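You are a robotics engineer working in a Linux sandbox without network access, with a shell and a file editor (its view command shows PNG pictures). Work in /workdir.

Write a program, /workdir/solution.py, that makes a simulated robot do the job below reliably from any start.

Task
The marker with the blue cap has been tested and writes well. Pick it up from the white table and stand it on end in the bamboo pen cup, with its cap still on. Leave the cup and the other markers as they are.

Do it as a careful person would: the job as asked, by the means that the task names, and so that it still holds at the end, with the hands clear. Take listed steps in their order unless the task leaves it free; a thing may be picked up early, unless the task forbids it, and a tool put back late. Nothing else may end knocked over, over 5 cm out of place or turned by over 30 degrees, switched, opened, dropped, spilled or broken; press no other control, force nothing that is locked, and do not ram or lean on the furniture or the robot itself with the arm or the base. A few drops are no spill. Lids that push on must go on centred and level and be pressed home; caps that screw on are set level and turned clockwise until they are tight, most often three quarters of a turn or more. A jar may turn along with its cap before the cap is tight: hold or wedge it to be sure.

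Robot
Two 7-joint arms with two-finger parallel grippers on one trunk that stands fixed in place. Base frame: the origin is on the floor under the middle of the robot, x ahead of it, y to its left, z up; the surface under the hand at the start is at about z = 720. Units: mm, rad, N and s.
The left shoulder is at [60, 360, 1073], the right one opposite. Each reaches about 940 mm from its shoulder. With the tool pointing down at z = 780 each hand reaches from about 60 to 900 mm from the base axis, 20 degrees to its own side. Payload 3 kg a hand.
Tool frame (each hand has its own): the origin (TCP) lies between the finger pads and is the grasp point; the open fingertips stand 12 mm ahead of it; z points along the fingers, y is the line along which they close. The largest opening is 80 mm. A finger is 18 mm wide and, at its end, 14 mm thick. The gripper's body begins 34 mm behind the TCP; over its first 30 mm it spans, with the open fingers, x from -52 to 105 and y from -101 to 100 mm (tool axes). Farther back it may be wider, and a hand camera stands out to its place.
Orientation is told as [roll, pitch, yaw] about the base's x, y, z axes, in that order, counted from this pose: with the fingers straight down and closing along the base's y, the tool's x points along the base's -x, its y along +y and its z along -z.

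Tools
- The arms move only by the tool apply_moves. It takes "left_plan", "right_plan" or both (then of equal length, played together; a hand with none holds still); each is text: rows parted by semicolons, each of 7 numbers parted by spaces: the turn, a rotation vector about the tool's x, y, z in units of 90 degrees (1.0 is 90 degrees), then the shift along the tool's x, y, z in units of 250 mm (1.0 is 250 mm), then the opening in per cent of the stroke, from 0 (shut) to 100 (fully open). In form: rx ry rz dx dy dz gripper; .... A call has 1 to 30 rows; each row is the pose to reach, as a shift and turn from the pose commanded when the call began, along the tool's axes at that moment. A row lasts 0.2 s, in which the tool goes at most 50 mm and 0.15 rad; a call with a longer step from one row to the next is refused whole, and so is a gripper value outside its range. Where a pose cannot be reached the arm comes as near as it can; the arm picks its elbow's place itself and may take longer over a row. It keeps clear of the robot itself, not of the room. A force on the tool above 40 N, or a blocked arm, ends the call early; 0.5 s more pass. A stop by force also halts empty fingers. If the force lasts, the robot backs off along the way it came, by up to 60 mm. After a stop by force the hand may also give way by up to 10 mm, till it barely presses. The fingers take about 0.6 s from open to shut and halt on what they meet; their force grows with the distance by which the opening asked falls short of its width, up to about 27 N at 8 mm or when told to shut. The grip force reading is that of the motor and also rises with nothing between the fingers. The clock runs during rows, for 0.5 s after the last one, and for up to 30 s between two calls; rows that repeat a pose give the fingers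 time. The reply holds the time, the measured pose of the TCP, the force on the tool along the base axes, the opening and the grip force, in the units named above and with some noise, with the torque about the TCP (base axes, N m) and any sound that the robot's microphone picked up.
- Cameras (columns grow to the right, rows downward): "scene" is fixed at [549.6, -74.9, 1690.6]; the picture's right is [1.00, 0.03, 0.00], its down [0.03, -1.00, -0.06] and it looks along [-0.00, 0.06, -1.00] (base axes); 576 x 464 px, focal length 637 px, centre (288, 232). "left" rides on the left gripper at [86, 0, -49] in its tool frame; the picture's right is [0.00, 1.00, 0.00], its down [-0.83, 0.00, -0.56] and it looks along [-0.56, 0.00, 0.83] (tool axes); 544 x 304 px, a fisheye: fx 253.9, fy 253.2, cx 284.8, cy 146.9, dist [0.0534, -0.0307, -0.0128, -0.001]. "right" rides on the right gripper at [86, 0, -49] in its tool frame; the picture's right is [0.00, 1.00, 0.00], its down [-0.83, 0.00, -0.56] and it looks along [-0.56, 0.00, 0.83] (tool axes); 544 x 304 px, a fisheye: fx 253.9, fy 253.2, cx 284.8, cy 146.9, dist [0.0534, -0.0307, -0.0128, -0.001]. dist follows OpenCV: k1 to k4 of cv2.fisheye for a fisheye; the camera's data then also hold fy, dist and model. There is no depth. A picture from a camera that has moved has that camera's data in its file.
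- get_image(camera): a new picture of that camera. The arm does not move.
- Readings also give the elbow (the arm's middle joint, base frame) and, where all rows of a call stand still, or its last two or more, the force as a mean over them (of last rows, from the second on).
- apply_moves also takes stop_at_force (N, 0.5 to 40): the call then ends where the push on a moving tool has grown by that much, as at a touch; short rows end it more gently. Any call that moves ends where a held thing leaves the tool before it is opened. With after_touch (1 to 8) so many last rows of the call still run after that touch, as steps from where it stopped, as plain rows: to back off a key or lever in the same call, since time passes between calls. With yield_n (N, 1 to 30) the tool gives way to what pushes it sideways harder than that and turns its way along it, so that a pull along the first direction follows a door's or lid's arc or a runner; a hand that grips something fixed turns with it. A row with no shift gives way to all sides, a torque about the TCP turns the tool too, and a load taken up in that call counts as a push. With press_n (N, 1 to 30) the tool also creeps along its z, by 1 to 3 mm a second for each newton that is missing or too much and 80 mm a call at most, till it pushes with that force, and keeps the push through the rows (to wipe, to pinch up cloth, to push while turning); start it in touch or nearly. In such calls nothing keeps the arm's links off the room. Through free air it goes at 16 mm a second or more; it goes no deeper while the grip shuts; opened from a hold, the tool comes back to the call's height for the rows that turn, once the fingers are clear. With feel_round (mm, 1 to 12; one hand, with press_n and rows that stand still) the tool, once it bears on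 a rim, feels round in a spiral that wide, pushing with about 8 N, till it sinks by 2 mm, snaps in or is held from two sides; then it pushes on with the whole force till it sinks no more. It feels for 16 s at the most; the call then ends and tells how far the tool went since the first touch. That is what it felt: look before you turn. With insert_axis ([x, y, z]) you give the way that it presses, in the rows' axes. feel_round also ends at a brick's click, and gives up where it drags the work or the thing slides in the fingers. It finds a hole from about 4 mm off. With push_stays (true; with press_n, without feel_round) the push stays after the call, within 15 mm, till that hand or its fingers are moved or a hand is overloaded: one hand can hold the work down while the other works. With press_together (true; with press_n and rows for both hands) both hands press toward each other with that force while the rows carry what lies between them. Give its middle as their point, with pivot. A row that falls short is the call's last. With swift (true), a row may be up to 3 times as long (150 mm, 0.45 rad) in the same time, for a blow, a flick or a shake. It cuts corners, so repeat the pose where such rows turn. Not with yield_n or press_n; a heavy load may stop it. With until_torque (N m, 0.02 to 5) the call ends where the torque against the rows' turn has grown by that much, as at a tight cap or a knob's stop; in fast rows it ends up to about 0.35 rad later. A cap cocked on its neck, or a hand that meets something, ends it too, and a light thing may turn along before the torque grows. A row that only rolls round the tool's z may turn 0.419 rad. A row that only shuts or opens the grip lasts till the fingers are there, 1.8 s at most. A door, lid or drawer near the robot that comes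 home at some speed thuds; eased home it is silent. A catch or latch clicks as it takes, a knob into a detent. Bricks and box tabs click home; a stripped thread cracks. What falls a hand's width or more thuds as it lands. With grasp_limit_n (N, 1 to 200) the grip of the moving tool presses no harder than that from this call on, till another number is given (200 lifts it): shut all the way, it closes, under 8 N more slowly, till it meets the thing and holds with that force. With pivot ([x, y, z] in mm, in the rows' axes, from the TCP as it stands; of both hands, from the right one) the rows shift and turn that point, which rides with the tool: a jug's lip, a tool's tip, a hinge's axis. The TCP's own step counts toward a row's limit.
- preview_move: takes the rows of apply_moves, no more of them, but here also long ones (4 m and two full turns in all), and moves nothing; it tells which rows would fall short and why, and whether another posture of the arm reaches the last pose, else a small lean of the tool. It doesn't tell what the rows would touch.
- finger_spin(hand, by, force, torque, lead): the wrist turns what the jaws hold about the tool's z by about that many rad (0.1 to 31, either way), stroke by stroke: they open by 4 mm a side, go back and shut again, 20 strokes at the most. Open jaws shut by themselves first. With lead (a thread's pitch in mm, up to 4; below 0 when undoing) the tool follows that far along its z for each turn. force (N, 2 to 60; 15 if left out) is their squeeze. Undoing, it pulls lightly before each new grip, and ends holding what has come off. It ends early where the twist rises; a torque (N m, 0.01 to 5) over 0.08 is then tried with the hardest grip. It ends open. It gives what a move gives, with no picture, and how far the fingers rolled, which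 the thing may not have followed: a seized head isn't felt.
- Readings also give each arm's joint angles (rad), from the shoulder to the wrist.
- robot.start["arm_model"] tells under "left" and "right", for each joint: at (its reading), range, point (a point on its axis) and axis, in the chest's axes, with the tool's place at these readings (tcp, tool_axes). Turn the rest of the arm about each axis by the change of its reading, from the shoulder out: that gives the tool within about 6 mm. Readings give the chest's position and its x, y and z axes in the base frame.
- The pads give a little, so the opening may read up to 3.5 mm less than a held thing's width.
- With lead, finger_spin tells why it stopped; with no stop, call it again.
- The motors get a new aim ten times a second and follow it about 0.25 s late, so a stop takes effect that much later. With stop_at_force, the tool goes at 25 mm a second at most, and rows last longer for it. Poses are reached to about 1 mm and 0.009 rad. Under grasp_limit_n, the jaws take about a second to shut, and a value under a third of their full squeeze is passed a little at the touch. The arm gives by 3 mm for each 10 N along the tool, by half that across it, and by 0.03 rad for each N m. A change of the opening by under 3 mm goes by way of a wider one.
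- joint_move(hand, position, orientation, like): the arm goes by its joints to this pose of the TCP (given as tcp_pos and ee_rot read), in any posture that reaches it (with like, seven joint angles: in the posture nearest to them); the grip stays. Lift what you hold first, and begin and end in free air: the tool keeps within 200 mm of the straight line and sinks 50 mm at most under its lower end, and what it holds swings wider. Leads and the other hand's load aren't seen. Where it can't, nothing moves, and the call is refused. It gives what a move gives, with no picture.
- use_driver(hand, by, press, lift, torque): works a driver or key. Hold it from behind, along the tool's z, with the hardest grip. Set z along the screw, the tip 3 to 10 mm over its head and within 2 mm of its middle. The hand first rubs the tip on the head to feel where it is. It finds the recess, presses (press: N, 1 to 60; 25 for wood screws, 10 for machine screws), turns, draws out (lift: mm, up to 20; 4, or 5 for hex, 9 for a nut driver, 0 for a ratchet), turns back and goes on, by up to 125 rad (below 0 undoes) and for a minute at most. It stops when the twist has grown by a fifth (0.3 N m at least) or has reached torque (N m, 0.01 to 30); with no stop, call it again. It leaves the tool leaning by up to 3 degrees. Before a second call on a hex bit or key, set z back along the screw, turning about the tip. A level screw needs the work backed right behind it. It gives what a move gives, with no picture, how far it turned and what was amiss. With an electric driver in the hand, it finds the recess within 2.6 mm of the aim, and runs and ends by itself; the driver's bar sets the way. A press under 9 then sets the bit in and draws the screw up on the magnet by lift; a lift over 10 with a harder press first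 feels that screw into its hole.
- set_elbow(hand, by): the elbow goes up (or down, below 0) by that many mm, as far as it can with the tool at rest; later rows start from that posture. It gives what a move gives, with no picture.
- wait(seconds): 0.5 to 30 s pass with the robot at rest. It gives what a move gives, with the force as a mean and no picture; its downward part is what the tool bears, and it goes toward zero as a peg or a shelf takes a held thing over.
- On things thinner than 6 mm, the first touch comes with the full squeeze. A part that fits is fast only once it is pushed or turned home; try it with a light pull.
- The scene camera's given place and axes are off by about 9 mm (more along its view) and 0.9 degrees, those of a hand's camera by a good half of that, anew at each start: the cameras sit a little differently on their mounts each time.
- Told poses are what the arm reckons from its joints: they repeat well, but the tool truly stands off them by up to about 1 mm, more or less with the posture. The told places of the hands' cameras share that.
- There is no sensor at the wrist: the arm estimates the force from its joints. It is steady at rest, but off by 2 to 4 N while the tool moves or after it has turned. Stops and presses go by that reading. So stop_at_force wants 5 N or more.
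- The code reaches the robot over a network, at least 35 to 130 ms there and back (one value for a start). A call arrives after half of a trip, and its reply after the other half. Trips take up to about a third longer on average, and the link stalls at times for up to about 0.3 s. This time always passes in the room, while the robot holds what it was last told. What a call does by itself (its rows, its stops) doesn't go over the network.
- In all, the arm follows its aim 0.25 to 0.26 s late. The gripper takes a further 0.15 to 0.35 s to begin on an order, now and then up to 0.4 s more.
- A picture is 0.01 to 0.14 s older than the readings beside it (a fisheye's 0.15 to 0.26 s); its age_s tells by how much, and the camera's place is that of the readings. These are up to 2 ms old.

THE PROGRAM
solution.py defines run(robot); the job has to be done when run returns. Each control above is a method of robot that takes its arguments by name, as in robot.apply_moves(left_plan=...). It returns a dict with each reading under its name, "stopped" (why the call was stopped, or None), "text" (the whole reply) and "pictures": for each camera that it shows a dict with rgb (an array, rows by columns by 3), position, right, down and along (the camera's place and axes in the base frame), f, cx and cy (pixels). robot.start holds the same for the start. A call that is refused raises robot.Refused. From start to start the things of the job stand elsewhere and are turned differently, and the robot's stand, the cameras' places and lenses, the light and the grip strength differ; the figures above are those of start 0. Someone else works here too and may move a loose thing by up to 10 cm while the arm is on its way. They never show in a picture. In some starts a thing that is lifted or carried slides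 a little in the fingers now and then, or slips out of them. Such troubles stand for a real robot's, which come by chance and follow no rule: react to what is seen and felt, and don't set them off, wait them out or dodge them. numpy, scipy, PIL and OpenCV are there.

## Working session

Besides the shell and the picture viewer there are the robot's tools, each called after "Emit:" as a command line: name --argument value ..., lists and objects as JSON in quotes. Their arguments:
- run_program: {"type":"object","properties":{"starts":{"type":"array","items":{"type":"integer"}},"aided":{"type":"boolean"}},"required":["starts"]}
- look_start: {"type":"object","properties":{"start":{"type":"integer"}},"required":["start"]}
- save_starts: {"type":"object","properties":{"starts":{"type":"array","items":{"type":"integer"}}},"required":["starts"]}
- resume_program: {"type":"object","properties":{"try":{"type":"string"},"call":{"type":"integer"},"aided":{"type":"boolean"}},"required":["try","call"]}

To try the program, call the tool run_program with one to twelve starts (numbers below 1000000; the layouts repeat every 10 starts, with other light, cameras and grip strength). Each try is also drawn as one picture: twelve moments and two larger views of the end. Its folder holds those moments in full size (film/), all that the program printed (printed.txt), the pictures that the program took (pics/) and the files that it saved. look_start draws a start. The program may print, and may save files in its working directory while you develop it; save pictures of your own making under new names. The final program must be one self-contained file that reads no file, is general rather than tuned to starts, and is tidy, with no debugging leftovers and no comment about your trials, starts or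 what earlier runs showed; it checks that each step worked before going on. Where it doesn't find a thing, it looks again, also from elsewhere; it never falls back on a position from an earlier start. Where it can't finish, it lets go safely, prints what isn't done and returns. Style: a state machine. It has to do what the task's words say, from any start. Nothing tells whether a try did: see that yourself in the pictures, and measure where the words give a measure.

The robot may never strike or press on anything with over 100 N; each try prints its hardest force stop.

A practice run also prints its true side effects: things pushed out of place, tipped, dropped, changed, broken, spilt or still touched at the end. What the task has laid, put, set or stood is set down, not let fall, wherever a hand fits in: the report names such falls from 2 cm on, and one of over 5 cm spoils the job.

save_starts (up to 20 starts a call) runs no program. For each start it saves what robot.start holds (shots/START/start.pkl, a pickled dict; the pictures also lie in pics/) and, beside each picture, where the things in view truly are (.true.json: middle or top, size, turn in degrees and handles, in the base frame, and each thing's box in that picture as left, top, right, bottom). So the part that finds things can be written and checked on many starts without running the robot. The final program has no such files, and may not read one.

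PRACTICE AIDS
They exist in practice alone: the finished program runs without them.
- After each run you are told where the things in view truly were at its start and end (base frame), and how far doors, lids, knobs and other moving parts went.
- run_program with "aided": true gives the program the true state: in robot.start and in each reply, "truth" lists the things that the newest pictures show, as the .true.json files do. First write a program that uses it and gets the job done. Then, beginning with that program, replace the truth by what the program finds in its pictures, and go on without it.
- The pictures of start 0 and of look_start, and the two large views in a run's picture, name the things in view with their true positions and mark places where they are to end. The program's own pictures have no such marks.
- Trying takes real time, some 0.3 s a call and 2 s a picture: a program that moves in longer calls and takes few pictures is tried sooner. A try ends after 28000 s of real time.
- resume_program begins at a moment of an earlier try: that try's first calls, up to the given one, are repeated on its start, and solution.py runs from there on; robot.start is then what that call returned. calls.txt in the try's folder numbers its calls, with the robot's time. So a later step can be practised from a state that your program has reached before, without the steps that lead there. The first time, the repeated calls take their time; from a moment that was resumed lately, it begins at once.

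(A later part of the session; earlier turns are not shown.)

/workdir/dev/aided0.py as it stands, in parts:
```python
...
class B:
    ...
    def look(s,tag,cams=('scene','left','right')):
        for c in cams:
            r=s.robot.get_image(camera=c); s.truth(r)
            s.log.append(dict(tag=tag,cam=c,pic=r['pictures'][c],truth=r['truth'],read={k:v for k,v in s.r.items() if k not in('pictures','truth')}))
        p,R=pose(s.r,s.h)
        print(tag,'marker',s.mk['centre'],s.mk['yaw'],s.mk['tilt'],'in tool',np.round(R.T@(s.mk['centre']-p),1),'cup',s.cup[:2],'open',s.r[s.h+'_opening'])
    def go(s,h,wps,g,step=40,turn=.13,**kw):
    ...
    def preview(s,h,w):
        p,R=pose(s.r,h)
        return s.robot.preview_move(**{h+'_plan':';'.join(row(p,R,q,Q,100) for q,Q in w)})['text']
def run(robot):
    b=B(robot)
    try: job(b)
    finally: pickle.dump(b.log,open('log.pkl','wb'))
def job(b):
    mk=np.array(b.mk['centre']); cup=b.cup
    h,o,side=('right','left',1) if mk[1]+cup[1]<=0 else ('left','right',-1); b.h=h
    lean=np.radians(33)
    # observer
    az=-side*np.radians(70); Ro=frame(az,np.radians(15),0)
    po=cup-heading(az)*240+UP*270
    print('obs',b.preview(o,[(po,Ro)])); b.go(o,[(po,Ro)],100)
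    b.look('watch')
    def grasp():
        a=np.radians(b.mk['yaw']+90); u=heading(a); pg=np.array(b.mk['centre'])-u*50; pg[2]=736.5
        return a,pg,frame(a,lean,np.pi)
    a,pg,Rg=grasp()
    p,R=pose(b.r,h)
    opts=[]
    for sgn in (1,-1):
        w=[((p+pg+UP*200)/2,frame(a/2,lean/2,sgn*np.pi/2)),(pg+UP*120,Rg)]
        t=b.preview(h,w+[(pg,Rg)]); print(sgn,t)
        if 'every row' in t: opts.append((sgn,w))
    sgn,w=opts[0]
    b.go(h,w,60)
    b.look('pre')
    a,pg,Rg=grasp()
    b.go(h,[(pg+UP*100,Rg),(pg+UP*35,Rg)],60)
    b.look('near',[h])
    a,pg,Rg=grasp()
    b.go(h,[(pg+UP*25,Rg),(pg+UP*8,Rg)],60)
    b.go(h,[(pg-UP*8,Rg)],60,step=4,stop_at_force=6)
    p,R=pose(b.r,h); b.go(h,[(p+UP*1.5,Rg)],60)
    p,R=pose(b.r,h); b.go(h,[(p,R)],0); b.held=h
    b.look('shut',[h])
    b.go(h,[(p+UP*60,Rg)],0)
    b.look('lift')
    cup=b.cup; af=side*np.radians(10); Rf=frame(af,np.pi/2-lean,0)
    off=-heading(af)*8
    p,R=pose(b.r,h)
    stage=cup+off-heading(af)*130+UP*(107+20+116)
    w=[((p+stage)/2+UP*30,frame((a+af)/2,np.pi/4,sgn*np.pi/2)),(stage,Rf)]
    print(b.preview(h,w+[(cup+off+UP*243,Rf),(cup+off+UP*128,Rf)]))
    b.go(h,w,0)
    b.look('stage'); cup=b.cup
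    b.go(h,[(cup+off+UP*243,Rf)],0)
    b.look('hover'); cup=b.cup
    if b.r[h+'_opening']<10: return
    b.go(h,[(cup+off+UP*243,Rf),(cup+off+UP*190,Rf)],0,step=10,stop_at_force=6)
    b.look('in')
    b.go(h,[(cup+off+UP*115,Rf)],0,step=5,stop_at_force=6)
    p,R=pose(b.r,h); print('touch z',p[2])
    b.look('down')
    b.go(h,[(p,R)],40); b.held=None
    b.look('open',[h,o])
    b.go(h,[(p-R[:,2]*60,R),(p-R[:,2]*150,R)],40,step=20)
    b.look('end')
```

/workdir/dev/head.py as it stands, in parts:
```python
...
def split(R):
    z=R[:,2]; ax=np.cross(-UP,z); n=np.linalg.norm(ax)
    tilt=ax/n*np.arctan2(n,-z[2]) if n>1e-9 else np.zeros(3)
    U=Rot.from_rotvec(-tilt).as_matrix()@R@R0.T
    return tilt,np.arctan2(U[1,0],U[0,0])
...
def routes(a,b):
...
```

```bash
cd /workdir; cat > dev/kin.py <<'E'
import numpy as np, pickle, time
from scipy.spatial.transform import Rotation as Rot
R0=np.diag([-1.,1,-1]); UP=np.array([0,0,1.])
def frame(az,lean,roll):
    return Rot.from_euler('ZY',[az,-lean]).as_matrix()@R0@Rot.from_rotvec([0,0,roll]).as_matrix()
def heading(a): return np.array([np.cos(a),np.sin(a),0])
class Chain:
    def __init__(s,start,hand):
        m=start['arm_model'][hand]; C=np.array(start['chest axes']).T; o=np.array(start['chest position'])
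        s.at=np.array(m['at']); s.low,s.high=np.array(m['range']).T
        s.points=np.array(m['point'])@C.T+o; s.axes=np.array(m['axis'])@C.T
        s.axes/=np.linalg.norm(s.axes,axis=1)[:,None]
        s.tcp=C@m['tcp']+o; s.tool=C@np.array(m['tool_axes']).T
    def forward(s,q):
        turns=Rot.from_rotvec(s.axes*(q-s.at)[:,None]).as_matrix()
        R=np.eye(3); t=np.zeros(3); P=[];A=[]
        for T,p,a in zip(turns,s.points,s.axes):
            P.append(R@p+t); A.append(R@a); t=t+R@(p-T@p); R=R@T
        return R@s.tcp+t,R@s.tool,np.array(P),np.array(A)
    def solve(s,p,R,q,rest=None,n=40):
        q=np.array(q,float)
        for i in range(n):
            a,B,P,A=s.forward(q)
            e=np.r_[(p-a)/300,Rot.from_matrix(R@B.T).as_rotvec()]
            J=np.vstack([np.cross(A,a-P).T/300,A.T])
            Ji=J.T@np.linalg.inv(J@J.T+1e-3*np.eye(6))
            d=Ji@e
            if rest is not None and i<n-8:
                g=.3*(rest-q)*np.array([0,0,1,0,0,0,0]); d+=g-Ji@J@g
            elif np.linalg.norm(e)<2e-3: return q
            q=np.clip(q+d*min(1,.4/np.abs(d).max()),s.low+.03,s.high-.03)
        return None
    def margin(s,q): return np.minimum(q-s.low,s.high-q).min()
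if __name__=='__main__':
    d=pickle.load(open('shots/5/start.pkl','rb')); np.set_printoptions(precision=2,suppress=True,linewidth=200)
    c=Chain(d,'right')
    a,B,P,A=c.forward(np.array([0.209, 1.361, 0.319, 0.756, -1.578, 0.251, 1.363])); print(a,B[:,2],frame(np.radians(10),np.radians(57),0)[:,2],P)
    lean=np.radians(33)
    def sols(p,R):
        out=[]
        for q5 in (-1.5,0,1.5):
            for q7 in (-2.6,-.8,1):
                q=c.solve(p,R,[.4,.5,.1,1.8,q5,.7,q7],rest=np.array([0,0,.1,0,0,0,0]))
                if q is not None and all(np.abs(q-o).max()>.3 for o in out): out.append(q)
        return out
    def track(q,pts,R):
        qs=[q]
        for p in pts:
            a=c.forward(q)[0]
            for f in np.linspace(0,1,6)[1:]:
                q=c.solve(a+(p-a)*f,R,q,n=10)
                if q is None: return None
                qs.append(q)
        return np.array(qs)
    t=time.time()
    for mk in [(484,50),(534,-50),(400,100)]:
        pg=np.array([*mk,736.]); R=frame(0,lean,np.pi)
        for q in sols(pg+UP*120,R):
            qs=track(q,[pg],R); print('grasp',mk,q,None if qs is None else (round(min(map(c.margin,qs)),2),np.ptp(qs,axis=0)))
    for cup in [(893,-9),(717,-104),(716,171)]:
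        for af in (-15,0,15,30,45):
            a=np.radians(af); R=frame(a,np.pi/2-lean,0); p=np.array([*cup,845.])-heading(a)*8
            for q in sols(p+UP*115-heading(a)*100,R):
                qs=track(q,[p+UP*115,p,p-R[:,2]*120],R); print(cup,af,q,None if qs is None else (round(min(map(c.margin,qs)),2),np.ptp(qs,axis=0)))
    print(time.time()-t)
E
python3 dev/kin.py
```

```text
[885.98 -11.3  845.61] [ 0.83  0.15 -0.54] [ 0.83  0.15 -0.54] [[  60.   -359.9  1073.1 ]
 [  60.   -359.9  1073.1 ]
 [ 362.36 -295.8  1138.97]
 [ 372.92 -267.07 1062.28]
 [ 720.52 -128.13  943.4 ]
 [ 720.52 -128.13  943.4 ]
 [ 803.42  -25.92  900.11]]
grasp (484, 50) [ 0.67  0.41  0.1   2.18 -1.33  0.44 -1.17] (np.float64(0.86), array([0.06, 0.3 , 0.07, 0.16, 0.31, 0.04, 0.34]))
grasp (484, 50) [ 1.71  0.63 -0.88  2.31 -0.14  0.07 -1.99] (np.float64(0.47), array([0.16, 0.3 , 0.2 , 0.12, 0.07, 0.18, 0.08]))
grasp (484, 50) [ 1.24  0.73 -0.28  1.7   2.49 -0.52  1.59] (np.float64(0.05), array([0.08, 0.28, 0.08, 0.08, 0.01, 0.16, 0.17]))
grasp (534, -50) [ 0.44  0.36  0.1   2.26 -1.54  0.31 -1.16] (np.float64(0.78), array([0.03, 0.31, 0.02, 0.18, 0.4 , 0.04, 0.41]))
grasp (534, -50) [ 1.54  0.61 -0.77  2.39  0.65 -0.08 -2.85] (np.float64(0.26), array([0.36, 0.24, 0.38, 0.14, 0.04, 0.23, 0.06]))
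grasp (534, -50) [ 1.16  0.63 -0.38  1.91  2.44 -0.34  1.52] (np.float64(0.24), array([0.14, 0.33, 0.13, 0.07, 0.06, 0.21, 0.15]))
grasp (534, -50) [ 1.    0.58 -0.16  1.99  2.06 -0.4   1.87] (np.float64(0.03), array([0.37, 0.39, 0.38, 0.08, 0.19, 0.31, 0.18]))
grasp (400, 100) [ 0.87  0.38  0.1   2.22 -1.24  0.53 -1.08] (np.float64(0.82), array([0.06, 0.3 , 0.08, 0.15, 0.27, 0.06, 0.3 ]))
grasp (400, 100) [ 1.91  0.59 -0.91  2.32 -0.36  0.19 -1.65] (np.float64(0.58), array([0.15, 0.32, 0.18, 0.11, 0.08, 0.19, 0.09]))
(893, -9) -15 [ 0.48  0.79  0.1   1.38 -1.43  0.71  1.84] (np.float64(0.16), array([0.13, 0.6 , 0.11, 0.75, 0.18, 0.07, 0.41]))
(893, -9) -15 [ 0.8   0.81 -0.35  1.4  -1.1   0.53  1.77] (np.float64(0.23), array([0.27, 0.57, 0.16, 0.73, 0.21, 0.1 , 0.41]))
(893, -9) 0 [ 0.37  0.71  0.1   1.5  -1.67  0.41  1.87] (np.float64(0.07), array([0.17, 0.6 , 0.22, 0.72, 0.37, 0.08, 0.6 ]))
(893, -9) 0 [ 1.19  1.02 -0.87  1.65  0.38 -0.06  0.53] (np.float64(0.23), array([0.37, 0.48, 0.06, 0.75, 0.05, 0.27, 0.18]))
(893, -9) 0 [ 1.13  0.95 -0.88  1.66 -0.25 -0.06  1.08] (np.float64(0.33), array([0.41, 0.45, 0.28, 0.75, 0.05, 0.27, 0.22]))
(893, -9) 15 [ 0.69  0.84 -0.48  1.25 -2.31 -0.16 -3.62] None
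(893, -9) 15 [ 0.26  0.73  0.09  1.46 -1.97  0.1   1.96] None
(893, -9) 15 [ 0.47  0.8   0.15  1.55  1.03 -0.37 -0.91] None
(893, -9) 15 [ 0.58  0.78 -0.03  1.63  0.79 -0.33 -0.58] (np.float64(0.13), array([0.33, 0.66, 0.69, 0.81, 0.11, 0.5 , 0.46]))
(893, -9) 15 [ 0.73  0.77 -0.33  1.73  0.21 -0.3   0.11] (np.float64(0.21), array([0.14, 0.59, 0.06, 0.8 , 0.02, 0.34, 0.09]))
(893, -9) 15 [ 0.73  0.87 -0.3   1.18  2.63 -0.19 -2.3 ] None
(893, -9) 30 [ 0.2   0.77  0.1   1.68 -0.58 -0.32  0.36] (np.float64(0.17), array([0.17, 0.63, 0.42, 0.81, 0.06, 0.42, 0.27]))
(893, -9) 30 [ 0.05  0.86  0.29  1.25 -2.34 -0.15  2.01] None
(893, -9) 30 [ 0.39  0.74  0.11  1.41  2.    0.   -2.09] (np.float64(0.37), array([0.33, 0.62, 0.6 , 0.65, 1.25, 0.28, 1.52]))
(893, -9) 30 [ 0.08  0.77  0.34  1.74 -0.1  -0.3  -0.21] (np.float64(0.21), array([0.16, 0.58, 0.06, 0.8 , 0.03, 0.34, 0.07]))
(893, -9) 45 [-0.38  1.    0.85  1.66 -0.3  -0.08 -0.57] (np.float64(0.25), array([0.37, 0.48, 0.08, 0.75, 0.05, 0.27, 0.15]))
(893, -9) 45 [ 0.29  0.71  0.1   1.5   1.58  0.31 -1.88] (np.float64(0.42), array([0.25, 0.6 , 0.29, 0.71, 0.42, 0.11, 0.66]))
(717, -104) -15 [ 1.86  1.06 -1.23  2.27  0.8   0.01  0.56] (np.float64(0.43), array([0.46, 0.18, 0.29, 0.34, 0.11, 0.15, 0.09]))
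(717, -104) -15 [ 1.41  0.77 -0.7   1.85  2.04 -0.5  -0.97] (np.float64(0.06), array([0.43, 0.39, 0.26, 0.34, 0.07, 0.16, 0.33]))
(717, -104) 0 [ 1.7   0.84 -1.18  2.01  2.83 -0.02 -1.86] (np.float64(0.03), array([0.42, 0.34, 0.27, 0.39, 0.13, 0.17, 0.15]))
(717, -104) 15 [ 0.27  0.2   0.1   2.19 -2.75  0.26 -3.48] (np.float64(0.03), array([0.08, 0.46, 0.13, 0.41, 0.18, 0.24, 0.18]))
(717, -104) 30 [-0.96  0.68  1.22  2.17 -2.74  0.23  2.05] (np.float64(0.03), array([0.39, 0.38, 0.29, 0.4 , 0.3 , 0.18, 0.16]))
(717, -104) 30 [ 0.26  0.2   0.1   2.19  2.66  0.27 -2.78] (np.float64(0.1), array([0.11, 0.46, 0.13, 0.41, 0.17, 0.25, 0.16]))
(717, -104) 45 [-0.97  0.89  1.16  1.99 -2.68 -0.07  1.63] (np.float64(0.1), array([0.41, 0.33, 0.26, 0.38, 0.22, 0.16, 0.1 ]))
(717, -104) 45 [ 0.18  0.21  0.1   2.23  2.03  0.46 -2.39] (np.float64(0.63), array([0.1 , 0.45, 0.06, 0.4 , 0.26, 0.18, 0.31]))
(717, -104) 45 [-0.93  0.75  1.12  2.43 -0.32 -0.37 -0.64] (np.float64(0.12), array([0.46, 0.31, 0.3 , 0.4 , 0.16, 0.16, 0.11]))
(716, 171) -15 [ 0.87  0.77  0.1   1.39 -1.28  1.02  1.95] (np.float64(0.06), array([0.12, 0.37, 0.06, 0.35, 0.07, 0.13, 0.23]))
(716, 171) 0 [ 0.77  0.62  0.1   1.64 -1.51  0.73  1.99] None
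(716, 171) 0 [ 1.39  0.73 -0.69  1.68 -1.02  0.4   1.86] (np.float64(0.13), array([0.3 , 0.41, 0.18, 0.43, 0.17, 0.09, 0.33]))
(716, 171) 15 [ 1.64  0.95 -0.89  1.85  0.83 -0.13  0.14] (np.float64(0.36), array([0.31, 0.42, 0.13, 0.53, 0.07, 0.25, 0.15]))
(716, 171) 15 [ 1.21  0.84 -0.31  1.45  1.82 -0.46 -1.19] None
(716, 171) 30 [ 0.73  0.64  0.14  1.9   0.72 -0.49 -0.55] None
(716, 171) 30 [ 0.94  0.63 -0.15  1.95  0.49 -0.44 -0.21] (np.float64(0.05), array([0.1 , 0.5 , 0.22, 0.6 , 0.07, 0.33, 0.04]))
(716, 171) 45 [ 0.51  0.61  0.08  1.98 -0.33 -0.45  0.15] (np.float64(0.04), array([0.07, 0.5 , 0.14, 0.6 , 0.05, 0.31, 0.03]))
(716, 171) 45 [ 0.01  0.73  0.66  1.62 -2.54  0.05  2.05] (np.float64(0.03), array([0.82, 0.48, 1.21, 0.69, 0.91, 0.58, 0.36]))
(716, 171) 45 [ 0.64  0.58  0.09  1.62  2.54  0.05 -2.62] (np.float64(0.17), array([0.31, 0.57, 0.78, 0.74, 0.65, 0.54, 0.25]))
(716, 171) 45 [ 0.34  0.63  0.34  2.   -0.07 -0.44 -0.19] (np.float64(0.06), array([0.14, 0.49, 0.08, 0.59, 0.06, 0.29, 0.05]))
1.1856169700622559
```

```bash
cd /workdir; python3 - <<'E'
head=open('dev/head.py').read()
src=open('dev/aided0.py').read(); job=src[src.index('def run(robot)'):]
job=job.replace("    b=B(robot)\n","    import sys; sys.stdout=open('notes.txt','w',buffering=1)\n    b=B(robot)\n")
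a=job.index("    opts=[]"); c=job.index("    b.go(h,w,60)")
job=job[:a]+'''    for n,w in routes((p,R),(pg+UP*120,Rg)):
        t=b.preview(h,w+[(pg,Rg)]); print(n,t)
        if 'every row' in t: break
    else: return
'''+job[c:]
job=job.replace("side*np.radians(10)","side*np.radians(25)")
a=job.index("    w=[((p+stage)/2"); c=job.index("    b.go(h,w,0)")
job=job[:a]+'''    for n,w in routes((p+UP*60,R),(stage,Rf)):
        w=[(p+UP*60,R)]+w
        t=b.preview(h,w+[(cup+off+UP*243,Rf),(cup+off+UP*120,Rf)]); print(n,t)
        if 'every row' in t: break
    else: return
'''+job[c:]
job=job.replace("np.radians(70); Ro=frame(az,np.radians(15),0)","np.radians(65); Ro=frame(az,np.radians(22),0)").replace("*240+UP*270","*230+UP*220")
job=job.replace("    b.look('stage'); cup=b.cup\n","    b.look('stage'); cup=b.cup\n    if b.r[h+'_opening']<10: return\n").replace("    b.look('lift')\n","    b.look('lift')\n    if b.r[h+'_opening']<10: return\n")
job=job.replace("b.look('in')","b.look('in',[h,o])").replace("b.look('down')","b.look('down',[h,o])").replace("b.look('open',[h,o])","b.look('open',[h])")
open('solution.py','w').write(head+job)
E
cp solution.py dev/aided1.py
```

```text
(no output)
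```

Emit:
run_program --starts '[0,2,3,4,6,7,8,9,10,11,12,13]' --aided true

```text
start 0: the program ran to its end; ended at 36 s after 44 calls; force stops 0; side effects: none; picture: runs/006_start0/film.png
truly, at the start (base frame, mm): marker middle [534.0, 0.0, 728.0], turned -90.0 degrees; pen cup middle [735.0, -34.0, 773.0], turned 11.0 degrees; refill pot cap middle [505.0, -225.0, 772.0], turned -2.0 degrees; refill pot cap middle [510.0, -305.0, 772.0], turned -16.0 degrees; marker middle [647.0, -267.0, 728.0], turned -30.0 degrees; ink refill pot middle [505.0, -225.0, 748.0], turned -2.0 degrees; marker cap middle [619.0, -315.0, 729.0], turned -30.0 degrees; ink refill pot middle [510.0, -305.0, 748.0], turned -16.0 degrees; refill pot cap middle [500.0, -385.0, 772.0], turned -32.0 degrees; ink refill pot middle [500.0, -385.0, 748.0], turned -32.0 degrees; paper strip middle [731.0, 276.0, 724.0], its own corners [[582.0, 322.0, 720.0], [583.0, 229.0, 738.0], [880.0, 232.0, 733.0], [879.0, 326.0, 720.0]], 100% lying open; ruler middle [488.0, 290.0, 721.0], turned -88.0 degrees
truly, at the end (base frame, mm): marker middle [735.0, -33.0, 795.0], turned 114.0 degrees; pen cup middle [735.0, -34.0, 773.0], turned 11.0 degrees; marker cap middle [735.0, -33.0, 850.0], turned 114.0 degrees; refill pot cap middle [505.0, -225.0, 772.0], turned -2.0 degrees; ink refill pot middle [505.0, -225.0, 748.0], turned -2.0 degrees; paper strip middle [731.0, 276.0, 724.0], its own corners [[582.0, 322.0, 720.0], [583.0, 229.0, 738.0], [880.0, 232.0, 733.0], [879.0, 326.0, 720.0]], 100% lying open; marker middle [647.0, -267.0, 728.0], turned -30.0 degrees; refill pot cap middle [510.0, -305.0, 772.0], turned -16.0 degrees; ruler middle [488.0,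 290.0, 721.0], turned -88.0 degrees; marker cap middle [619.0, -315.0, 729.0], turned -30.0 degrees; ink refill pot middle [510.0, -305.0, 748.0], turned -16.0 degrees; marker cap middle [556.0, 438.0, 729.0], turned -70.0 degrees; refill pot cap middle [500.0, -385.0, 772.0], turned -32.0 degrees; marker middle [608.0, 457.0, 728.0], turned -70.0 degrees; ink refill pot middle [500.0, -385.0, 748.0], turned -32.0 degrees; marker cap middle [649.0, 500.0, 729.0], turned -90.0 degrees

start 2: the program ran to its end; ended at 38 s after 44 calls; force stops 0; side effects: none; picture: runs/006_start2/film.png
truly, at the start (base frame, mm): marker middle [534.0, -50.0, 728.0], turned -90.0 degrees; pen cup middle [717.0, -104.0, 773.0], turned 22.0 degrees; refill pot cap middle [505.0, -275.0, 772.0], turned -2.0 degrees; refill pot cap middle [510.0, -355.0, 772.0], turned -16.0 degrees; ink refill pot middle [505.0, -275.0, 748.0], turned -2.0 degrees; ink refill pot middle [510.0, -355.0, 748.0], turned -16.0 degrees; refill pot cap middle [500.0, -435.0, 772.0], turned -32.0 degrees; marker middle [647.0, -317.0, 728.0], turned -30.0 degrees; marker cap middle [619.0, -365.0, 729.0], turned -30.0 degrees; ink refill pot middle [500.0, -435.0, 748.0], turned -32.0 degrees; ruler middle [488.0, 240.0, 721.0], turned -88.0 degrees; marker cap middle [479.0, -50.0, 729.0], turned -90.0 degrees; marker cap middle [556.0, 388.0, 729.0], turned -70.0 degrees; paper strip middle [731.0, 226.0, 724.0], its own corners [[582.0, 272.0, 720.0], [583.0, 179.0, 738.0], [880.0, 182.0, 733.0], [879.0, 276.0, 720.0]], 100% lying open
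truly, at the end (base frame, mm): marker middle [718.0, -105.0, 795.0], turned 114.0 degrees; pen cup middle [717.0, -104.0, 773.0], turned 22.0 degrees; marker cap middle [718.0, -105.0, 850.0], turned 114.0 degrees; refill pot cap middle [505.0, -275.0, 772.0], turned -2.0 degrees; ink refill pot middle [505.0, -275.0, 748.0], turned -2.0 degrees; marker middle [647.0, -317.0, 728.0], turned -30.0 degrees; refill pot cap middle [510.0, -355.0, 772.0], turned -16.0 degrees; paper strip middle [731.0, 226.0, 724.0], its own corners [[582.0, 272.0, 720.0], [583.0, 179.0, 738.0], [880.0, 182.0, 733.0], [879.0, 276.0, 720.0]], 100% lying open; ink refill pot middle [510.0, -355.0, 748.0], turned -16.0 degrees; marker cap middle [619.0, -365.0, 729.0], turned -30.0 degrees; ruler middle [488.0, 240.0, 721.0], turned -88.0 degrees; refill pot cap middle [500.0, -435.0, 772.0], turned -32.0 degrees; ink refill pot middle [500.0, -435.0, 748.0], turned -32.0 degrees; marker cap middle [556.0, 388.0, 729.0], turned -70.0 degrees; marker middle [608.0, 407.0, 728.0], turned -70.0 degrees; marker cap middle [649.0, 450.0, 729.0], turned -90.0 degrees

start 3: the program ran to its end; ended at 37 s after 44 calls; force stops 0; side effects: none; picture: runs/006_start3/film.png
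truly, at the start (base frame, mm): marker middle [534.0, -50.0, 728.0], turned -90.0 degrees; pen cup middle [752.0, 41.0, 773.0], turned -124.0 degrees; marker cap middle [556.0, 388.0, 729.0], turned -70.0 degrees; marker middle [608.0, 407.0, 728.0], turned -70.0 degrees; paper strip middle [731.0, 226.0, 724.0], its own corners [[582.0, 272.0, 720.0], [583.0, 179.0, 738.0], [880.0, 182.0, 733.0], [879.0, 276.0, 720.0]], 100% lying open; marker cap middle [649.0, 450.0, 729.0], turned -90.0 degrees; ruler middle [488.0, 240.0, 721.0], turned -88.0 degrees; marker middle [704.0, 450.0, 728.0], turned -90.0 degrees; refill pot cap middle [505.0, -275.0, 772.0], turned -2.0 degrees; refill pot cap middle [510.0, -355.0, 772.0], turned -16.0 degrees; refill pot cap middle [500.0, -435.0, 772.0], turned -32.0 degrees; marker cap middle [541.0, 518.0, 732.0], turned 2.0 degrees; marker middle [647.0, -317.0, 728.0], turned -30.0 degrees; marker cap middle [619.0, -365.0, 729.0], turned -30.0 degrees; ink refill pot middle [505.0, -275.0, 748.0], turned -2.0 degrees; ink refill pot middle [510.0, -355.0, 748.0], turned -16.0 degrees
truly, at the end (base frame, mm): marker middle [752.0, 41.0, 795.0], turned 113.0 degrees; pen cup middle [752.0, 41.0, 773.0], turned -124.0 degrees; marker cap middle [752.0, 41.0, 850.0], turned 113.0 degrees; paper strip middle [731.0, 226.0, 724.0], its own corners [[582.0, 272.0, 720.0], [583.0, 179.0, 738.0], [880.0, 182.0, 733.0], [879.0, 276.0, 720.0]], 100% lying open; marker middle [608.0, 407.0, 728.0], turned -70.0 degrees; marker cap middle [556.0, 388.0, 729.0], turned -70.0 degrees; ruler middle [488.0, 240.0, 721.0], turned -88.0 degrees; marker cap middle [649.0, 450.0, 729.0], turned -90.0 degrees; marker middle [704.0, 450.0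, 728.0], turned -90.0 degrees; refill pot cap middle [505.0, -275.0, 772.0], turned -2.0 degrees; ink refill pot middle [505.0, -275.0, 748.0], turned -2.0 degrees; marker middle [647.0, -317.0, 728.0], turned -30.0 degrees; marker cap middle [541.0, 518.0, 732.0], turned 2.0 degrees; edge clip middle [936.0, 308.0, 711.0], turned -90.0 degrees; refill pot cap middle [510.0, -355.0, 772.0], turned -16.0 degrees; marker middle [508.0, 567.0, 731.0], turned -2.0 degrees

start 4: the program ran to its end; ended at 34 s after 44 calls; force stops 0; side effects: none; picture: runs/006_start4/film.png
truly, at the start (base frame, mm): marker middle [534.0, 50.0, 728.0], turned -90.0 degrees; pen cup middle [822.0, -117.0, 773.0], turned -20.0 degrees; refill pot cap middle [505.0, -175.0, 772.0], turned -2.0 degrees; refill pot cap middle [510.0, -255.0, 772.0], turned -16.0 degrees; refill pot cap middle [500.0, -335.0, 772.0], turned -32.0 degrees; ink refill pot middle [505.0, -175.0, 748.0], turned -2.0 degrees; ink refill pot middle [510.0, -255.0, 748.0], turned -16.0 degrees; ink refill pot middle [500.0, -335.0, 748.0], turned -32.0 degrees; marker cap middle [619.0, -265.0, 729.0], turned -30.0 degrees; marker middle [647.0, -217.0, 728.0], turned -30.0 degrees; marker cap middle [479.0, 50.0, 729.0], turned -90.0 degrees; ruler middle [488.0, 340.0, 721.0], turned -88.0 degrees
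truly, at the end (base frame, mm): marker middle [823.0, -116.0, 795.0], turned 114.0 degrees; pen cup middle [822.0, -117.0, 773.0], turned -20.0 degrees; marker cap middle [823.0, -116.0, 850.0], turned 114.0 degrees; marker middle [647.0, -217.0, 728.0], turned -30.0 degrees; marker cap middle [619.0, -265.0, 729.0], turned -30.0 degrees; refill pot cap middle [505.0, -175.0, 772.0], turned -2.0 degrees; refill pot cap middle [510.0, -255.0, 772.0], turned -16.0 degrees; ink refill pot middle [505.0, -175.0, 748.0], turned -2.0 degrees; ink refill pot middle [510.0, -255.0, 748.0], turned -16.0 degrees; refill pot cap middle [500.0, -335.0, 772.0], turned -32.0 degrees; ink refill pot middle [500.0, -335.0, 748.0], turned -32.0 degrees; paper strip middle [731.0, 326.0, 724.0], its own corners [[582.0, 372.0, 720.0], [583.0, 279.0, 738.0], [880.0, 282.0, 733.0], [879.0, 376.0, 720.0]], 100% lying open; edge clip middle [936.0, 408.0, 711.0], turned -90.0 degrees

start 6: the program ran to its end; ended at 35 s after 42 calls; force stops 0; side effects: none; picture: runs/006_start6/film.png
truly, at the start (base frame, mm): marker middle [584.0, 50.0, 728.0], turned -90.0 degrees; pen cup middle [817.0, -26.0, 773.0], turned -111.0 degrees; refill pot cap middle [555.0, -175.0, 772.0], turned -2.0 degrees; refill pot cap middle [560.0, -255.0, 772.0], turned -16.0 degrees; refill pot cap middle [550.0, -335.0, 772.0], turned -32.0 degrees; ink refill pot middle [555.0, -175.0, 748.0], turned -2.0 degrees; ink refill pot middle [560.0, -255.0, 748.0], turned -16.0 degrees; marker middle [697.0, -217.0, 728.0], turned -30.0 degrees; marker cap middle [669.0, -265.0, 729.0], turned -30.0 degrees; ruler middle [538.0, 340.0, 721.0], turned -88.0 degrees; ink refill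 pot middle [550.0, -335.0, 748.0], turned -32.0 degrees; paper strip middle [781.0, 326.0, 724.0], its own corners [[632.0, 372.0, 720.0], [633.0, 279.0, 738.0], [930.0, 282.0, 733.0], [929.0, 376.0, 720.0]], 100% lying open
truly, at the end (base frame, mm): marker middle [817.0, -26.0, 795.0], turned 63.0 degrees; pen cup middle [817.0, -26.0, 773.0], turned -111.0 degrees; marker cap middle [817.0, -26.0, 850.0], turned 63.0 degrees; marker middle [697.0, -217.0, 728.0], turned -30.0 degrees; marker cap middle [669.0, -265.0, 729.0], turned -30.0 degrees; refill pot cap middle [560.0, -255.0, 772.0], turned -16.0 degrees; refill pot cap middle [555.0, -175.0, 772.0], turned -2.0 degrees; ink refill pot middle [560.0, -255.0, 748.0], turned -16.0 degrees; refill pot cap middle [550.0, -335.0, 772.0], turned -32.0 degrees; ink refill pot middle [555.0, -175.0, 748.0], turned -2.0 degrees; ink refill pot middle [550.0, -335.0, 748.0], turned -32.0 degrees; paper strip middle [781.0, 326.0, 724.0], its own corners [[632.0, 372.0, 720.0], [633.0, 279.0, 738.0], [930.0, 282.0, 733.0], [929.0, 376.0, 720.0]], 100% lying open; ruler middle [538.0, 340.0, 721.0], turned -88.0 degrees

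start 7: the program ran to its end; ended at 36 s after 42 calls; force stops 0; side effects: none; picture: runs/006_start7/film.png
truly, at the start (base frame, mm): marker middle [534.0, 50.0, 728.0], turned -90.0 degrees; pen cup middle [706.0, 142.0, 773.0], turned -13.0 degrees; refill pot cap middle [505.0, -175.0, 772.0], turned -2.0 degrees; ruler middle [488.0, 340.0, 721.0], turned -88.0 degrees; refill pot cap middle [510.0, -255.0, 772.0], turned -16.0 degrees; ink refill pot middle [505.0, -175.0, 748.0], turned -2.0 degrees; marker cap middle [556.0, 488.0, 729.0], turned -70.0 degrees; ink refill pot middle [510.0, -255.0, 748.0], turned -16.0 degrees; refill pot cap middle [500.0, -335.0, 772.0], turned -32.0 degrees; marker middle [647.0, -217.0, 728.0], turned -30.0 degrees; paper strip middle [731.0, 326.0, 724.0], its own corners [[582.0, 372.0, 720.0], [583.0, 279.0, 738.0], [880.0, 282.0, 733.0], [879.0, 376.0, 720.0]], 100% lying open; marker middle [608.0, 507.0, 728.0], turned -70.0 degrees; marker cap middle [619.0, -265.0, 729.0], turned -30.0 degrees; marker cap middle [479.0, 50.0, 729.0], turned -90.0 degrees; ink refill pot middle [500.0, -335.0, 748.0], turned -32.0 degrees
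truly, at the end (base frame, mm): marker middle [705.0, 141.0, 795.0], turned 65.0 degrees; pen cup middle [706.0, 142.0, 773.0], turned -13.0 degrees; marker cap middle [705.0, 141.0, 850.0], turned 65.0 degrees; refill pot cap middle [505.0, -175.0, 772.0], turned -2.0 degrees; ink refill pot middle [505.0, -175.0, 748.0], turned -2.0 degrees; marker middle [647.0, -217.0, 728.0], turned -30.0 degrees; ruler middle [488.0, 340.0, 721.0], turned -88.0 degrees; refill pot cap middle [510.0, -255.0, 772.0], turned -16.0 degrees; paper strip middle [731.0, 326.0, 724.0], its own corners [[582.0, 372.0, 720.0], [583.0, 279.0, 738.0], [880.0, 282.0, 733.0], [879.0, 376.0, 720.0]], 100% lying open; ink refill pot middle [510.0, -255.0, 748.0], turned -16.0 degrees; marker cap middle [619.0, -265.0, 729.0], turned -30.0 degrees; refill pot cap middle [500.0, -335.0, 772.0], turned -32.0 degrees; marker cap middle [556.0, 488.0, 729.0], turned -70.0 degrees; marker middle [608.0, 507.0, 728.0], turned -70.0 degrees; marker cap middle [649.0, 550.0, 729.0], turned -90.0 degrees; marker middle [704.0, 550.0, 728.0], turned -90.0 degrees

start 8: the program ran to its end; ended at 37 s after 44 calls; force stops 0; side effects: none; picture: runs/006_start8/film.png
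truly, at the start (base frame, mm): marker middle [584.0, -50.0, 728.0], turned -90.0 degrees; pen cup middle [747.0, -97.0, 773.0], turned 66.0 degrees; refill pot cap middle [555.0, -275.0, 772.0], turned -2.0 degrees; refill pot cap middle [560.0, -355.0, 772.0], turned -16.0 degrees; ruler middle [538.0, 240.0, 721.0], turned -88.0 degrees; ink refill pot middle [555.0, -275.0, 748.0], turned -2.0 degrees; paper strip middle [781.0, 226.0, 724.0], its own corners [[632.0, 272.0, 720.0], [633.0, 179.0, 738.0], [930.0, 182.0, 733.0], [929.0, 276.0, 720.0]], 100% lying open; refill pot cap middle [550.0, -435.0, 772.0], turned -32.0 degrees; ink refill pot middle [560.0, -355.0, 748.0], turned -16.0 degrees; marker cap middle [606.0, 388.0, 729.0], turned -70.0 degrees; marker middle [658.0, 407.0, 728.0], turned -70.0 degrees; ink refill pot middle [550.0, -435.0, 748.0], turned -32.0 degrees
truly, at the end (base frame, mm): marker middle [748.0, -98.0, 795.0], turned 116.0 degrees; pen cup middle [747.0, -97.0, 773.0], turned 66.0 degrees; marker cap middle [748.0, -98.0, 850.0], turned 116.0 degrees; refill pot cap middle [555.0, -275.0, 772.0], turned -2.0 degrees; ink refill pot middle [555.0, -275.0, 748.0], turned -2.0 degrees; refill pot cap middle [560.0, -355.0, 772.0], turned -16.0 degrees; marker middle [697.0, -317.0, 728.0], turned -30.0 degrees; ruler middle [538.0, 240.0, 721.0], turned -88.0 degrees; paper strip middle [781.0, 226.0, 724.0], its own corners [[632.0, 272.0, 720.0], [633.0, 179.0, 738.0], [930.0, 182.0, 733.0], [929.0, 276.0, 720.0]], 100% lying open; ink refill pot middle [560.0, -355.0, 748.0], turned -16.0 degrees; marker cap middle [669.0, -365.0, 729.0], turned -30.0 degrees; refill pot cap middle [550.0, -435.0, 772.0], turned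 -32.0 degrees; ink refill pot middle [550.0, -435.0, 748.0], turned -32.0 degrees; marker cap middle [606.0, 388.0, 729.0], turned -70.0 degrees; marker middle [658.0, 407.0, 728.0], turned -70.0 degrees; marker cap middle [699.0, 450.0, 729.0], turned -90.0 degrees

start 9: the program ran to its end; ended at 37 s after 42 calls; force stops 0; side effects: none; picture: runs/006_start9/film.png
truly, at the start (base frame, mm): marker middle [584.0, 0.0, 728.0], turned -90.0 degrees; pen cup middle [810.0, 56.0, 773.0], turned 59.0 degrees; refill pot cap middle [555.0, -225.0, 772.0], turned -2.0 degrees; refill pot cap middle [560.0, -305.0, 772.0], turned -16.0 degrees; ink refill pot middle [555.0, -225.0, 748.0], turned -2.0 degrees; ink refill pot middle [560.0, -305.0, 748.0], turned -16.0 degrees; marker cap middle [529.0, 0.0, 729.0], turned -90.0 degrees; refill pot cap middle [550.0, -385.0, 772.0], turned -32.0 degrees; ruler middle [538.0, 290.0, 721.0], turned -88.0 degrees; ink refill pot middle [550.0, -385.0, 748.0], turned -32.0 degrees; marker middle [697.0, -267.0, 728.0], turned -30.0 degrees; marker cap middle [669.0, -315.0, 729.0], turned -30.0 degrees; marker cap middle [606.0, 438.0, 729.0], turned -70.0 degrees; paper strip middle [781.0, 276.0, 724.0], its own corners [[632.0, 322.0, 720.0], [633.0, 229.0, 738.0], [930.0, 232.0, 733.0], [929.0, 326.0, 720.0]], 100% lying open; marker middle [658.0, 457.0, 728.0], turned -70.0 degrees; marker cap middle [699.0, 500.0, 729.0], turned -90.0 degrees
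truly, at the end (base frame, mm): marker middle [809.0, 56.0, 795.0], turned 63.0 degrees; pen cup middle [810.0, 56.0, 773.0], turned 59.0 degrees; marker cap middle [809.0, 56.0, 850.0], turned 63.0 degrees; marker middle [697.0, -267.0, 728.0], turned -30.0 degrees; refill pot cap middle [555.0, -225.0, 772.0], turned -2.0 degrees; ink refill pot middle [555.0, -225.0, 748.0], turned -2.0 degrees; marker cap middle [669.0, -315.0, 729.0], turned -30.0 degrees; paper strip middle [781.0, 276.0, 724.0], its own corners [[632.0, 322.0, 720.0], [633.0, 229.0, 738.0], [930.0, 232.0, 733.0], [929.0, 326.0, 720.0]], 100% lying open; ruler middle [538.0, 290.0, 721.0], turned -88.0 degrees; marker cap middle [606.0, 438.0, 729.0], turned -70.0 degrees; marker middle [658.0, 457.0, 728.0], turned -70.0 degrees; marker cap middle [699.0, 500.0, 729.0], turned -90.0 degrees; marker middle [754.0, 500.0, 728.0], turned -90.0 degrees; edge clip middle [986.0, 358.0, 711.0], turned -90.0 degrees

start 10: the program ran to its end; ended at 34 s after 44 calls; force stops 0; side effects: none; picture: runs/006_start10/film.png
truly, at the start (base frame, mm): marker middle [534.0, 0.0, 728.0], turned -90.0 degrees; pen cup middle [735.0, -34.0, 773.0], turned 11.0 degrees; refill pot cap middle [505.0, -225.0, 772.0], turned -2.0 degrees; refill pot cap middle [510.0, -305.0, 772.0], turned -16.0 degrees; ink refill pot middle [505.0, -225.0, 748.0], turned -2.0 degrees; marker middle [647.0, -267.0, 728.0], turned -30.0 degrees; ink refill pot middle [510.0, -305.0, 748.0], turned -16.0 degrees; refill pot cap middle [500.0, -385.0, 772.0], turned -32.0 degrees; marker cap middle [619.0, -315.0, 729.0], turned -30.0 degrees; ruler middle [488.0, 290.0, 721.0], turned -88.0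 degrees; ink refill pot middle [500.0, -385.0, 748.0], turned -32.0 degrees; marker cap middle [556.0, 438.0, 729.0], turned -70.0 degrees; paper strip middle [731.0, 276.0, 724.0], its own corners [[582.0, 322.0, 720.0], [583.0, 229.0, 738.0], [880.0, 232.0, 733.0], [879.0, 326.0, 720.0]], 100% lying open; marker middle [608.0, 457.0, 728.0], turned -70.0 degrees; marker cap middle [479.0, 0.0, 729.0], turned -90.0 degrees; marker cap middle [649.0, 500.0, 729.0], turned -90.0 degrees
truly, at the end (base frame, mm): marker middle [736.0, -34.0, 795.0], turned 116.0 degrees; pen cup middle [735.0, -34.0, 773.0], turned 11.0 degrees; marker cap middle [736.0, -34.0, 850.0], turned 116.0 degrees; refill pot cap middle [505.0, -225.0, 772.0], turned -2.0 degrees; ink refill pot middle [505.0, -225.0, 748.0], turned -2.0 degrees; paper strip middle [731.0, 276.0, 724.0], its own corners [[582.0, 322.0, 720.0], [583.0, 229.0, 738.0], [880.0, 232.0, 733.0], [879.0, 326.0, 720.0]], 100% lying open; marker middle [647.0, -267.0, 728.0], turned -30.0 degrees; refill pot cap middle [510.0, -305.0, 772.0], turned -16.0 degrees; ruler middle [488.0, 290.0, 721.0], turned -88.0 degrees; marker cap middle [619.0, -315.0, 729.0], turned -30.0 degrees; ink refill pot middle [510.0, -305.0, 748.0], turned -16.0 degrees; marker cap middle [556.0, 438.0, 729.0], turned -70.0 degrees; refill pot cap middle [500.0, -385.0, 772.0], turned -32.0 degrees; marker middle [608.0, 457.0, 728.0], turned -70.0 degrees; ink refill pot middle [500.0, -385.0, 748.0], turned -32.0 degrees; marker cap middle [649.0, 500.0, 729.0], turned -90.0 degrees

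start 11: the program ran to its end; ended at 35 s after 42 calls; force stops 0; side effects: none; picture: runs/006_start11/film.png
truly, at the start (base frame, mm): marker middle [534.0, 50.0, 728.0], turned -90.0 degrees; pen cup middle [716.0, 171.0, 773.0], turned -113.0 degrees; refill pot cap middle [505.0, -175.0, 772.0], turned -2.0 degrees; refill pot cap middle [510.0, -255.0, 772.0], turned -16.0 degrees; ink refill pot middle [505.0, -175.0, 748.0], turned -2.0 degrees; ink refill pot middle [510.0, -255.0, 748.0], turned -16.0 degrees; refill pot cap middle [500.0, -335.0, 772.0], turned -32.0 degrees; marker middle [647.0, -217.0, 728.0], turned -30.0 degrees; marker cap middle [479.0, 50.0, 729.0], turned -90.0 degrees; marker cap middle [619.0, -265.0, 729.0], turned -30.0 degrees; ink refill pot middle [500.0, -335.0, 748.0], turned -32.0 degrees; ruler middle [488.0, 340.0, 721.0], turned -88.0 degrees; marker cap middle [556.0, 488.0, 729.0], turned -70.0 degrees
truly, at the end (base frame, mm): marker middle [716.0, 170.0, 795.0], turned 65.0 degrees; pen cup middle [716.0, 171.0, 773.0], turned -113.0 degrees; marker cap middle [716.0, 170.0, 850.0], turned 65.0 degrees; refill pot cap middle [505.0, -175.0, 772.0], turned -2.0 degrees; ruler middle [488.0, 340.0, 721.0], turned -88.0 degrees; paper strip middle [731.0, 326.0, 724.0], its own corners [[582.0, 372.0, 720.0], [583.0, 279.0, 738.0], [880.0, 282.0, 733.0], [879.0, 376.0, 720.0]], 100% lying open; ink refill pot middle [505.0, -175.0, 748.0], turned -2.0 degrees; marker middle [647.0, -217.0, 728.0], turned -30.0 degrees; refill pot cap middle [510.0, -255.0, 772.0], turned -16.0 degrees; marker cap middle [619.0, -265.0, 729.0], turned -30.0 degrees; ink refill pot middle [510.0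, -255.0, 748.0], turned -16.0 degrees; marker cap middle [556.0, 488.0, 729.0], turned -70.0 degrees; marker middle [608.0, 507.0, 728.0], turned -70.0 degrees; refill pot cap middle [500.0, -335.0, 772.0], turned -32.0 degrees; marker cap middle [649.0, 550.0, 729.0], turned -90.0 degrees; marker middle [704.0, 550.0, 728.0], turned -90.0 degrees

start 12: the program ran to its end; ended at 36 s after 44 calls; force stops 0; side effects: none; picture: runs/006_start12/film.png
truly, at the start (base frame, mm): marker middle [534.0, -50.0, 728.0], turned -90.0 degrees; pen cup middle [717.0, -104.0, 773.0], turned 22.0 degrees; refill pot cap middle [505.0, -275.0, 772.0], turned -2.0 degrees; refill pot cap middle [510.0, -355.0, 772.0], turned -16.0 degrees; ink refill pot middle [505.0, -275.0, 748.0], turned -2.0 degrees; ink refill pot middle [510.0, -355.0, 748.0], turned -16.0 degrees; ruler middle [488.0, 240.0, 721.0], turned -88.0 degrees; refill pot cap middle [500.0, -435.0, 772.0], turned -32.0 degrees; paper strip middle [731.0, 226.0, 724.0], its own corners [[582.0, 272.0, 720.0], [583.0, 179.0, 738.0], [880.0, 182.0, 733.0], [879.0, 276.0, 720.0]], 100% lying open; marker cap middle [556.0, 389.0, 729.0], turned -70.0 degrees; ink refill pot middle [500.0, -435.0, 748.0], turned -32.0 degrees; marker middle [608.0, 408.0, 728.0], turned -70.0 degrees; marker middle [647.0, -317.0, 728.0], turned -30.0 degrees; marker cap middle [619.0, -365.0, 729.0], turned -30.0 degrees; marker cap middle [479.0, -50.0, 729.0], turned -90.0 degrees; marker cap middle [649.0, 450.0, 729.0], turned -90.0 degrees
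truly, at the end (base frame, mm): marker middle [717.0, -104.0, 795.0], turned 115.0 degrees; pen cup middle [717.0, -104.0, 773.0], turned 22.0 degrees; marker cap middle [717.0, -104.0, 850.0], turned 115.0 degrees; refill pot cap middle [505.0, -275.0, 772.0], turned -2.0 degrees; ink refill pot middle [505.0, -275.0, 748.0], turned -2.0 degrees; marker middle [647.0, -317.0, 728.0], turned -30.0 degrees; refill pot cap middle [510.0, -355.0, 772.0], turned -16.0 degrees; paper strip middle [731.0, 226.0, 724.0], its own corners [[582.0, 272.0, 720.0], [583.0, 179.0, 738.0], [880.0, 182.0, 733.0], [879.0, 276.0, 720.0]], 100% lying open; ink refill pot middle [510.0, -355.0, 748.0], turned -16.0 degrees; marker cap middle [619.0, -365.0, 729.0], turned -30.0 degrees; ruler middle [488.0, 240.0, 721.0], turned -88.0 degrees; refill pot cap middle [500.0, -435.0, 772.0], turned -32.0 degrees; ink refill pot middle [500.0, -435.0, 748.0], turned -32.0 degrees; marker cap middle [556.0, 389.0, 729.0], turned -70.0 degrees; marker middle [608.0, 408.0, 728.0], turned -70.0 degrees; marker cap middle [649.0, 450.0, 729.0], turned -90.0 degrees

start 13: the program ran to its end; ended at 39 s after 44 calls; force stops 0; side effects: none; picture: runs/006_start13/film.png
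truly, at the start (base frame, mm): marker middle [534.0, -50.0, 728.0], turned -90.0 degrees; pen cup middle [752.0, 41.0, 773.0], turned -124.0 degrees; refill pot cap middle [505.0, -275.0, 772.0], turned -2.0 degrees; ink refill pot middle [505.0, -275.0, 748.0], turned -2.0 degrees; refill pot cap middle [510.0, -355.0, 772.0], turned -16.0 degrees; marker cap middle [479.0, -50.0, 729.0], turned -90.0 degrees; ink refill pot middle [510.0, -355.0, 748.0], turned -16.0 degrees; marker cap middle [556.0, 389.0, 729.0], turned -70.0 degrees; ruler middle [488.0, 240.0, 721.0], turned -88.0 degrees; marker middle [647.0, -317.0, 728.0], turned -30.0 degrees; refill pot cap middle [500.0, -435.0, 772.0], turned -32.0 degrees; marker middle [608.0, 408.0, 728.0], turned -70.0 degrees; marker cap middle [619.0, -365.0, 729.0], turned -30.0 degrees; marker cap middle [649.0, 450.0, 729.0], turned -90.0 degrees; paper strip middle [731.0, 226.0, 724.0], its own corners [[582.0, 272.0, 720.0], [583.0, 179.0, 738.0], [880.0, 182.0, 733.0], [879.0, 276.0, 720.0]], 100% lying open; ink refill pot middle [500.0, -435.0, 748.0], turned -32.0 degrees
truly, at the end (base frame, mm): marker middle [753.0, 41.0, 795.0], turned 114.0 degrees; pen cup middle [752.0, 41.0, 773.0], turned -123.0 degrees; marker cap middle [753.0, 41.0, 850.0], turned 114.0 degrees; paper strip middle [731.0, 226.0, 724.0], its own corners [[582.0, 272.0, 720.0], [583.0, 179.0, 738.0], [880.0, 182.0, 733.0], [879.0, 276.0, 720.0]], 100% lying open; marker middle [608.0, 408.0, 728.0], turned -70.0 degrees; marker cap middle [556.0, 389.0, 729.0], turned -70.0 degrees; ruler middle [488.0, 240.0, 721.0], turned -88.0 degrees; marker cap middle [649.0, 450.0, 729.0], turned -90.0 degrees; marker middle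 [704.0, 450.0, 728.0], turned -90.0 degrees; refill pot cap middle [505.0, -275.0, 772.0], turned -2.0 degrees; ink refill pot middle [505.0, -275.0, 748.0], turned -2.0 degrees; marker middle [647.0, -317.0, 728.0], turned -30.0 degrees; marker cap middle [541.0, 518.0, 732.0], turned 2.0 degrees; edge clip middle [936.0, 308.0, 711.0], turned -90.0 degrees; refill pot cap middle [510.0, -355.0, 772.0], turned -16.0 degrees; marker middle [508.0, 567.0, 731.0], turned -2.0 degrees
```

```bash
cd /workdir; cat > /tmp/a.py <<'E'
import glob,re,numpy as np
for f in sorted(glob.glob('runs/006_*/notes.txt')):
    T=open(f).read().split('\n'); v=[];cups=set();mk=set()
    for l in T:
        m=re.match(r'(\w+) marker (\[.*?\]) (\S+) (\S+) in tool \[(.*?)\] cup (\[.*?\]) open (\S+)',l)
        if m:
            cups.add(m[6])
            if m[1] in('watch','pre','near'): mk.add(m[2])
            if m[1] in('shut','lift','stage','hover','in','down'): v.append([float(x) for x in m[5].split()])
    print(f.split('/')[1],np.ptp(v,axis=0).round(1),cups,mk,[l for l in T if l.startswith('touch')])
E
python3 /tmp/a.py; du -sh runs; df -h . | tail -1
```

```text
006_start0 [1.7 0.6 1.1] {'[735. -34.]'} {'[534.0, 0.0, 728.0]'} ['touch z 845.9']
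006_start10 [1.2 1.2 0.8] {'[735. -34.]'} {'[534.0, 0.0, 728.0]'} ['touch z 846.1']
006_start11 [2.9 1.9 1.4] {'[716. 171.]'} {'[534.0, 50.0, 728.0]'} ['touch z 846.2']
006_start12 [1.5 0.7 0.6] {'[ 717. -104.]'} {'[534.0, -50.0, 728.0]'} ['touch z 844.4']
006_start13 [1.2 1.4 0.5] {'[752.  41.]'} {'[534.0, -50.0, 728.0]'} ['touch z 845.2']
006_start2 [1.6 0.6 0.9] {'[ 717. -104.]'} {'[534.0, -50.0, 728.0]'} ['touch z 845.8']
006_start3 [1.4 0.8 0.8] {'[752.  41.]'} {'[534.0, -50.0, 728.0]'} ['touch z 845.4']
006_start4 [1.  1.9 1. ] {'[ 822. -117.]'} {'[534.0, 50.0, 728.0]'} ['touch z 845.4']
006_start6 [1.  1.7 0.5] {'[817. -26.]'} {'[584.0, 50.0, 728.0]'} ['touch z 845.0']
006_start7 [1.6 1.9 1.3] {'[706. 142.]'} {'[534.0, 50.0, 728.0]'} ['touch z 845.2']
006_start8 [2.2 0.8 0.8] {'[747. -97.]'} {'[584.0, -50.0, 728.0]'} ['touch z 845.6']
006_start9 [0.8 0.6 0.7] {'[810.  56.]'} {'[584.0, 0.0, 728.0]'} ['touch z 845.8']
348M	runs
/dev/vda        252G  1.8G   80G   3% /
```

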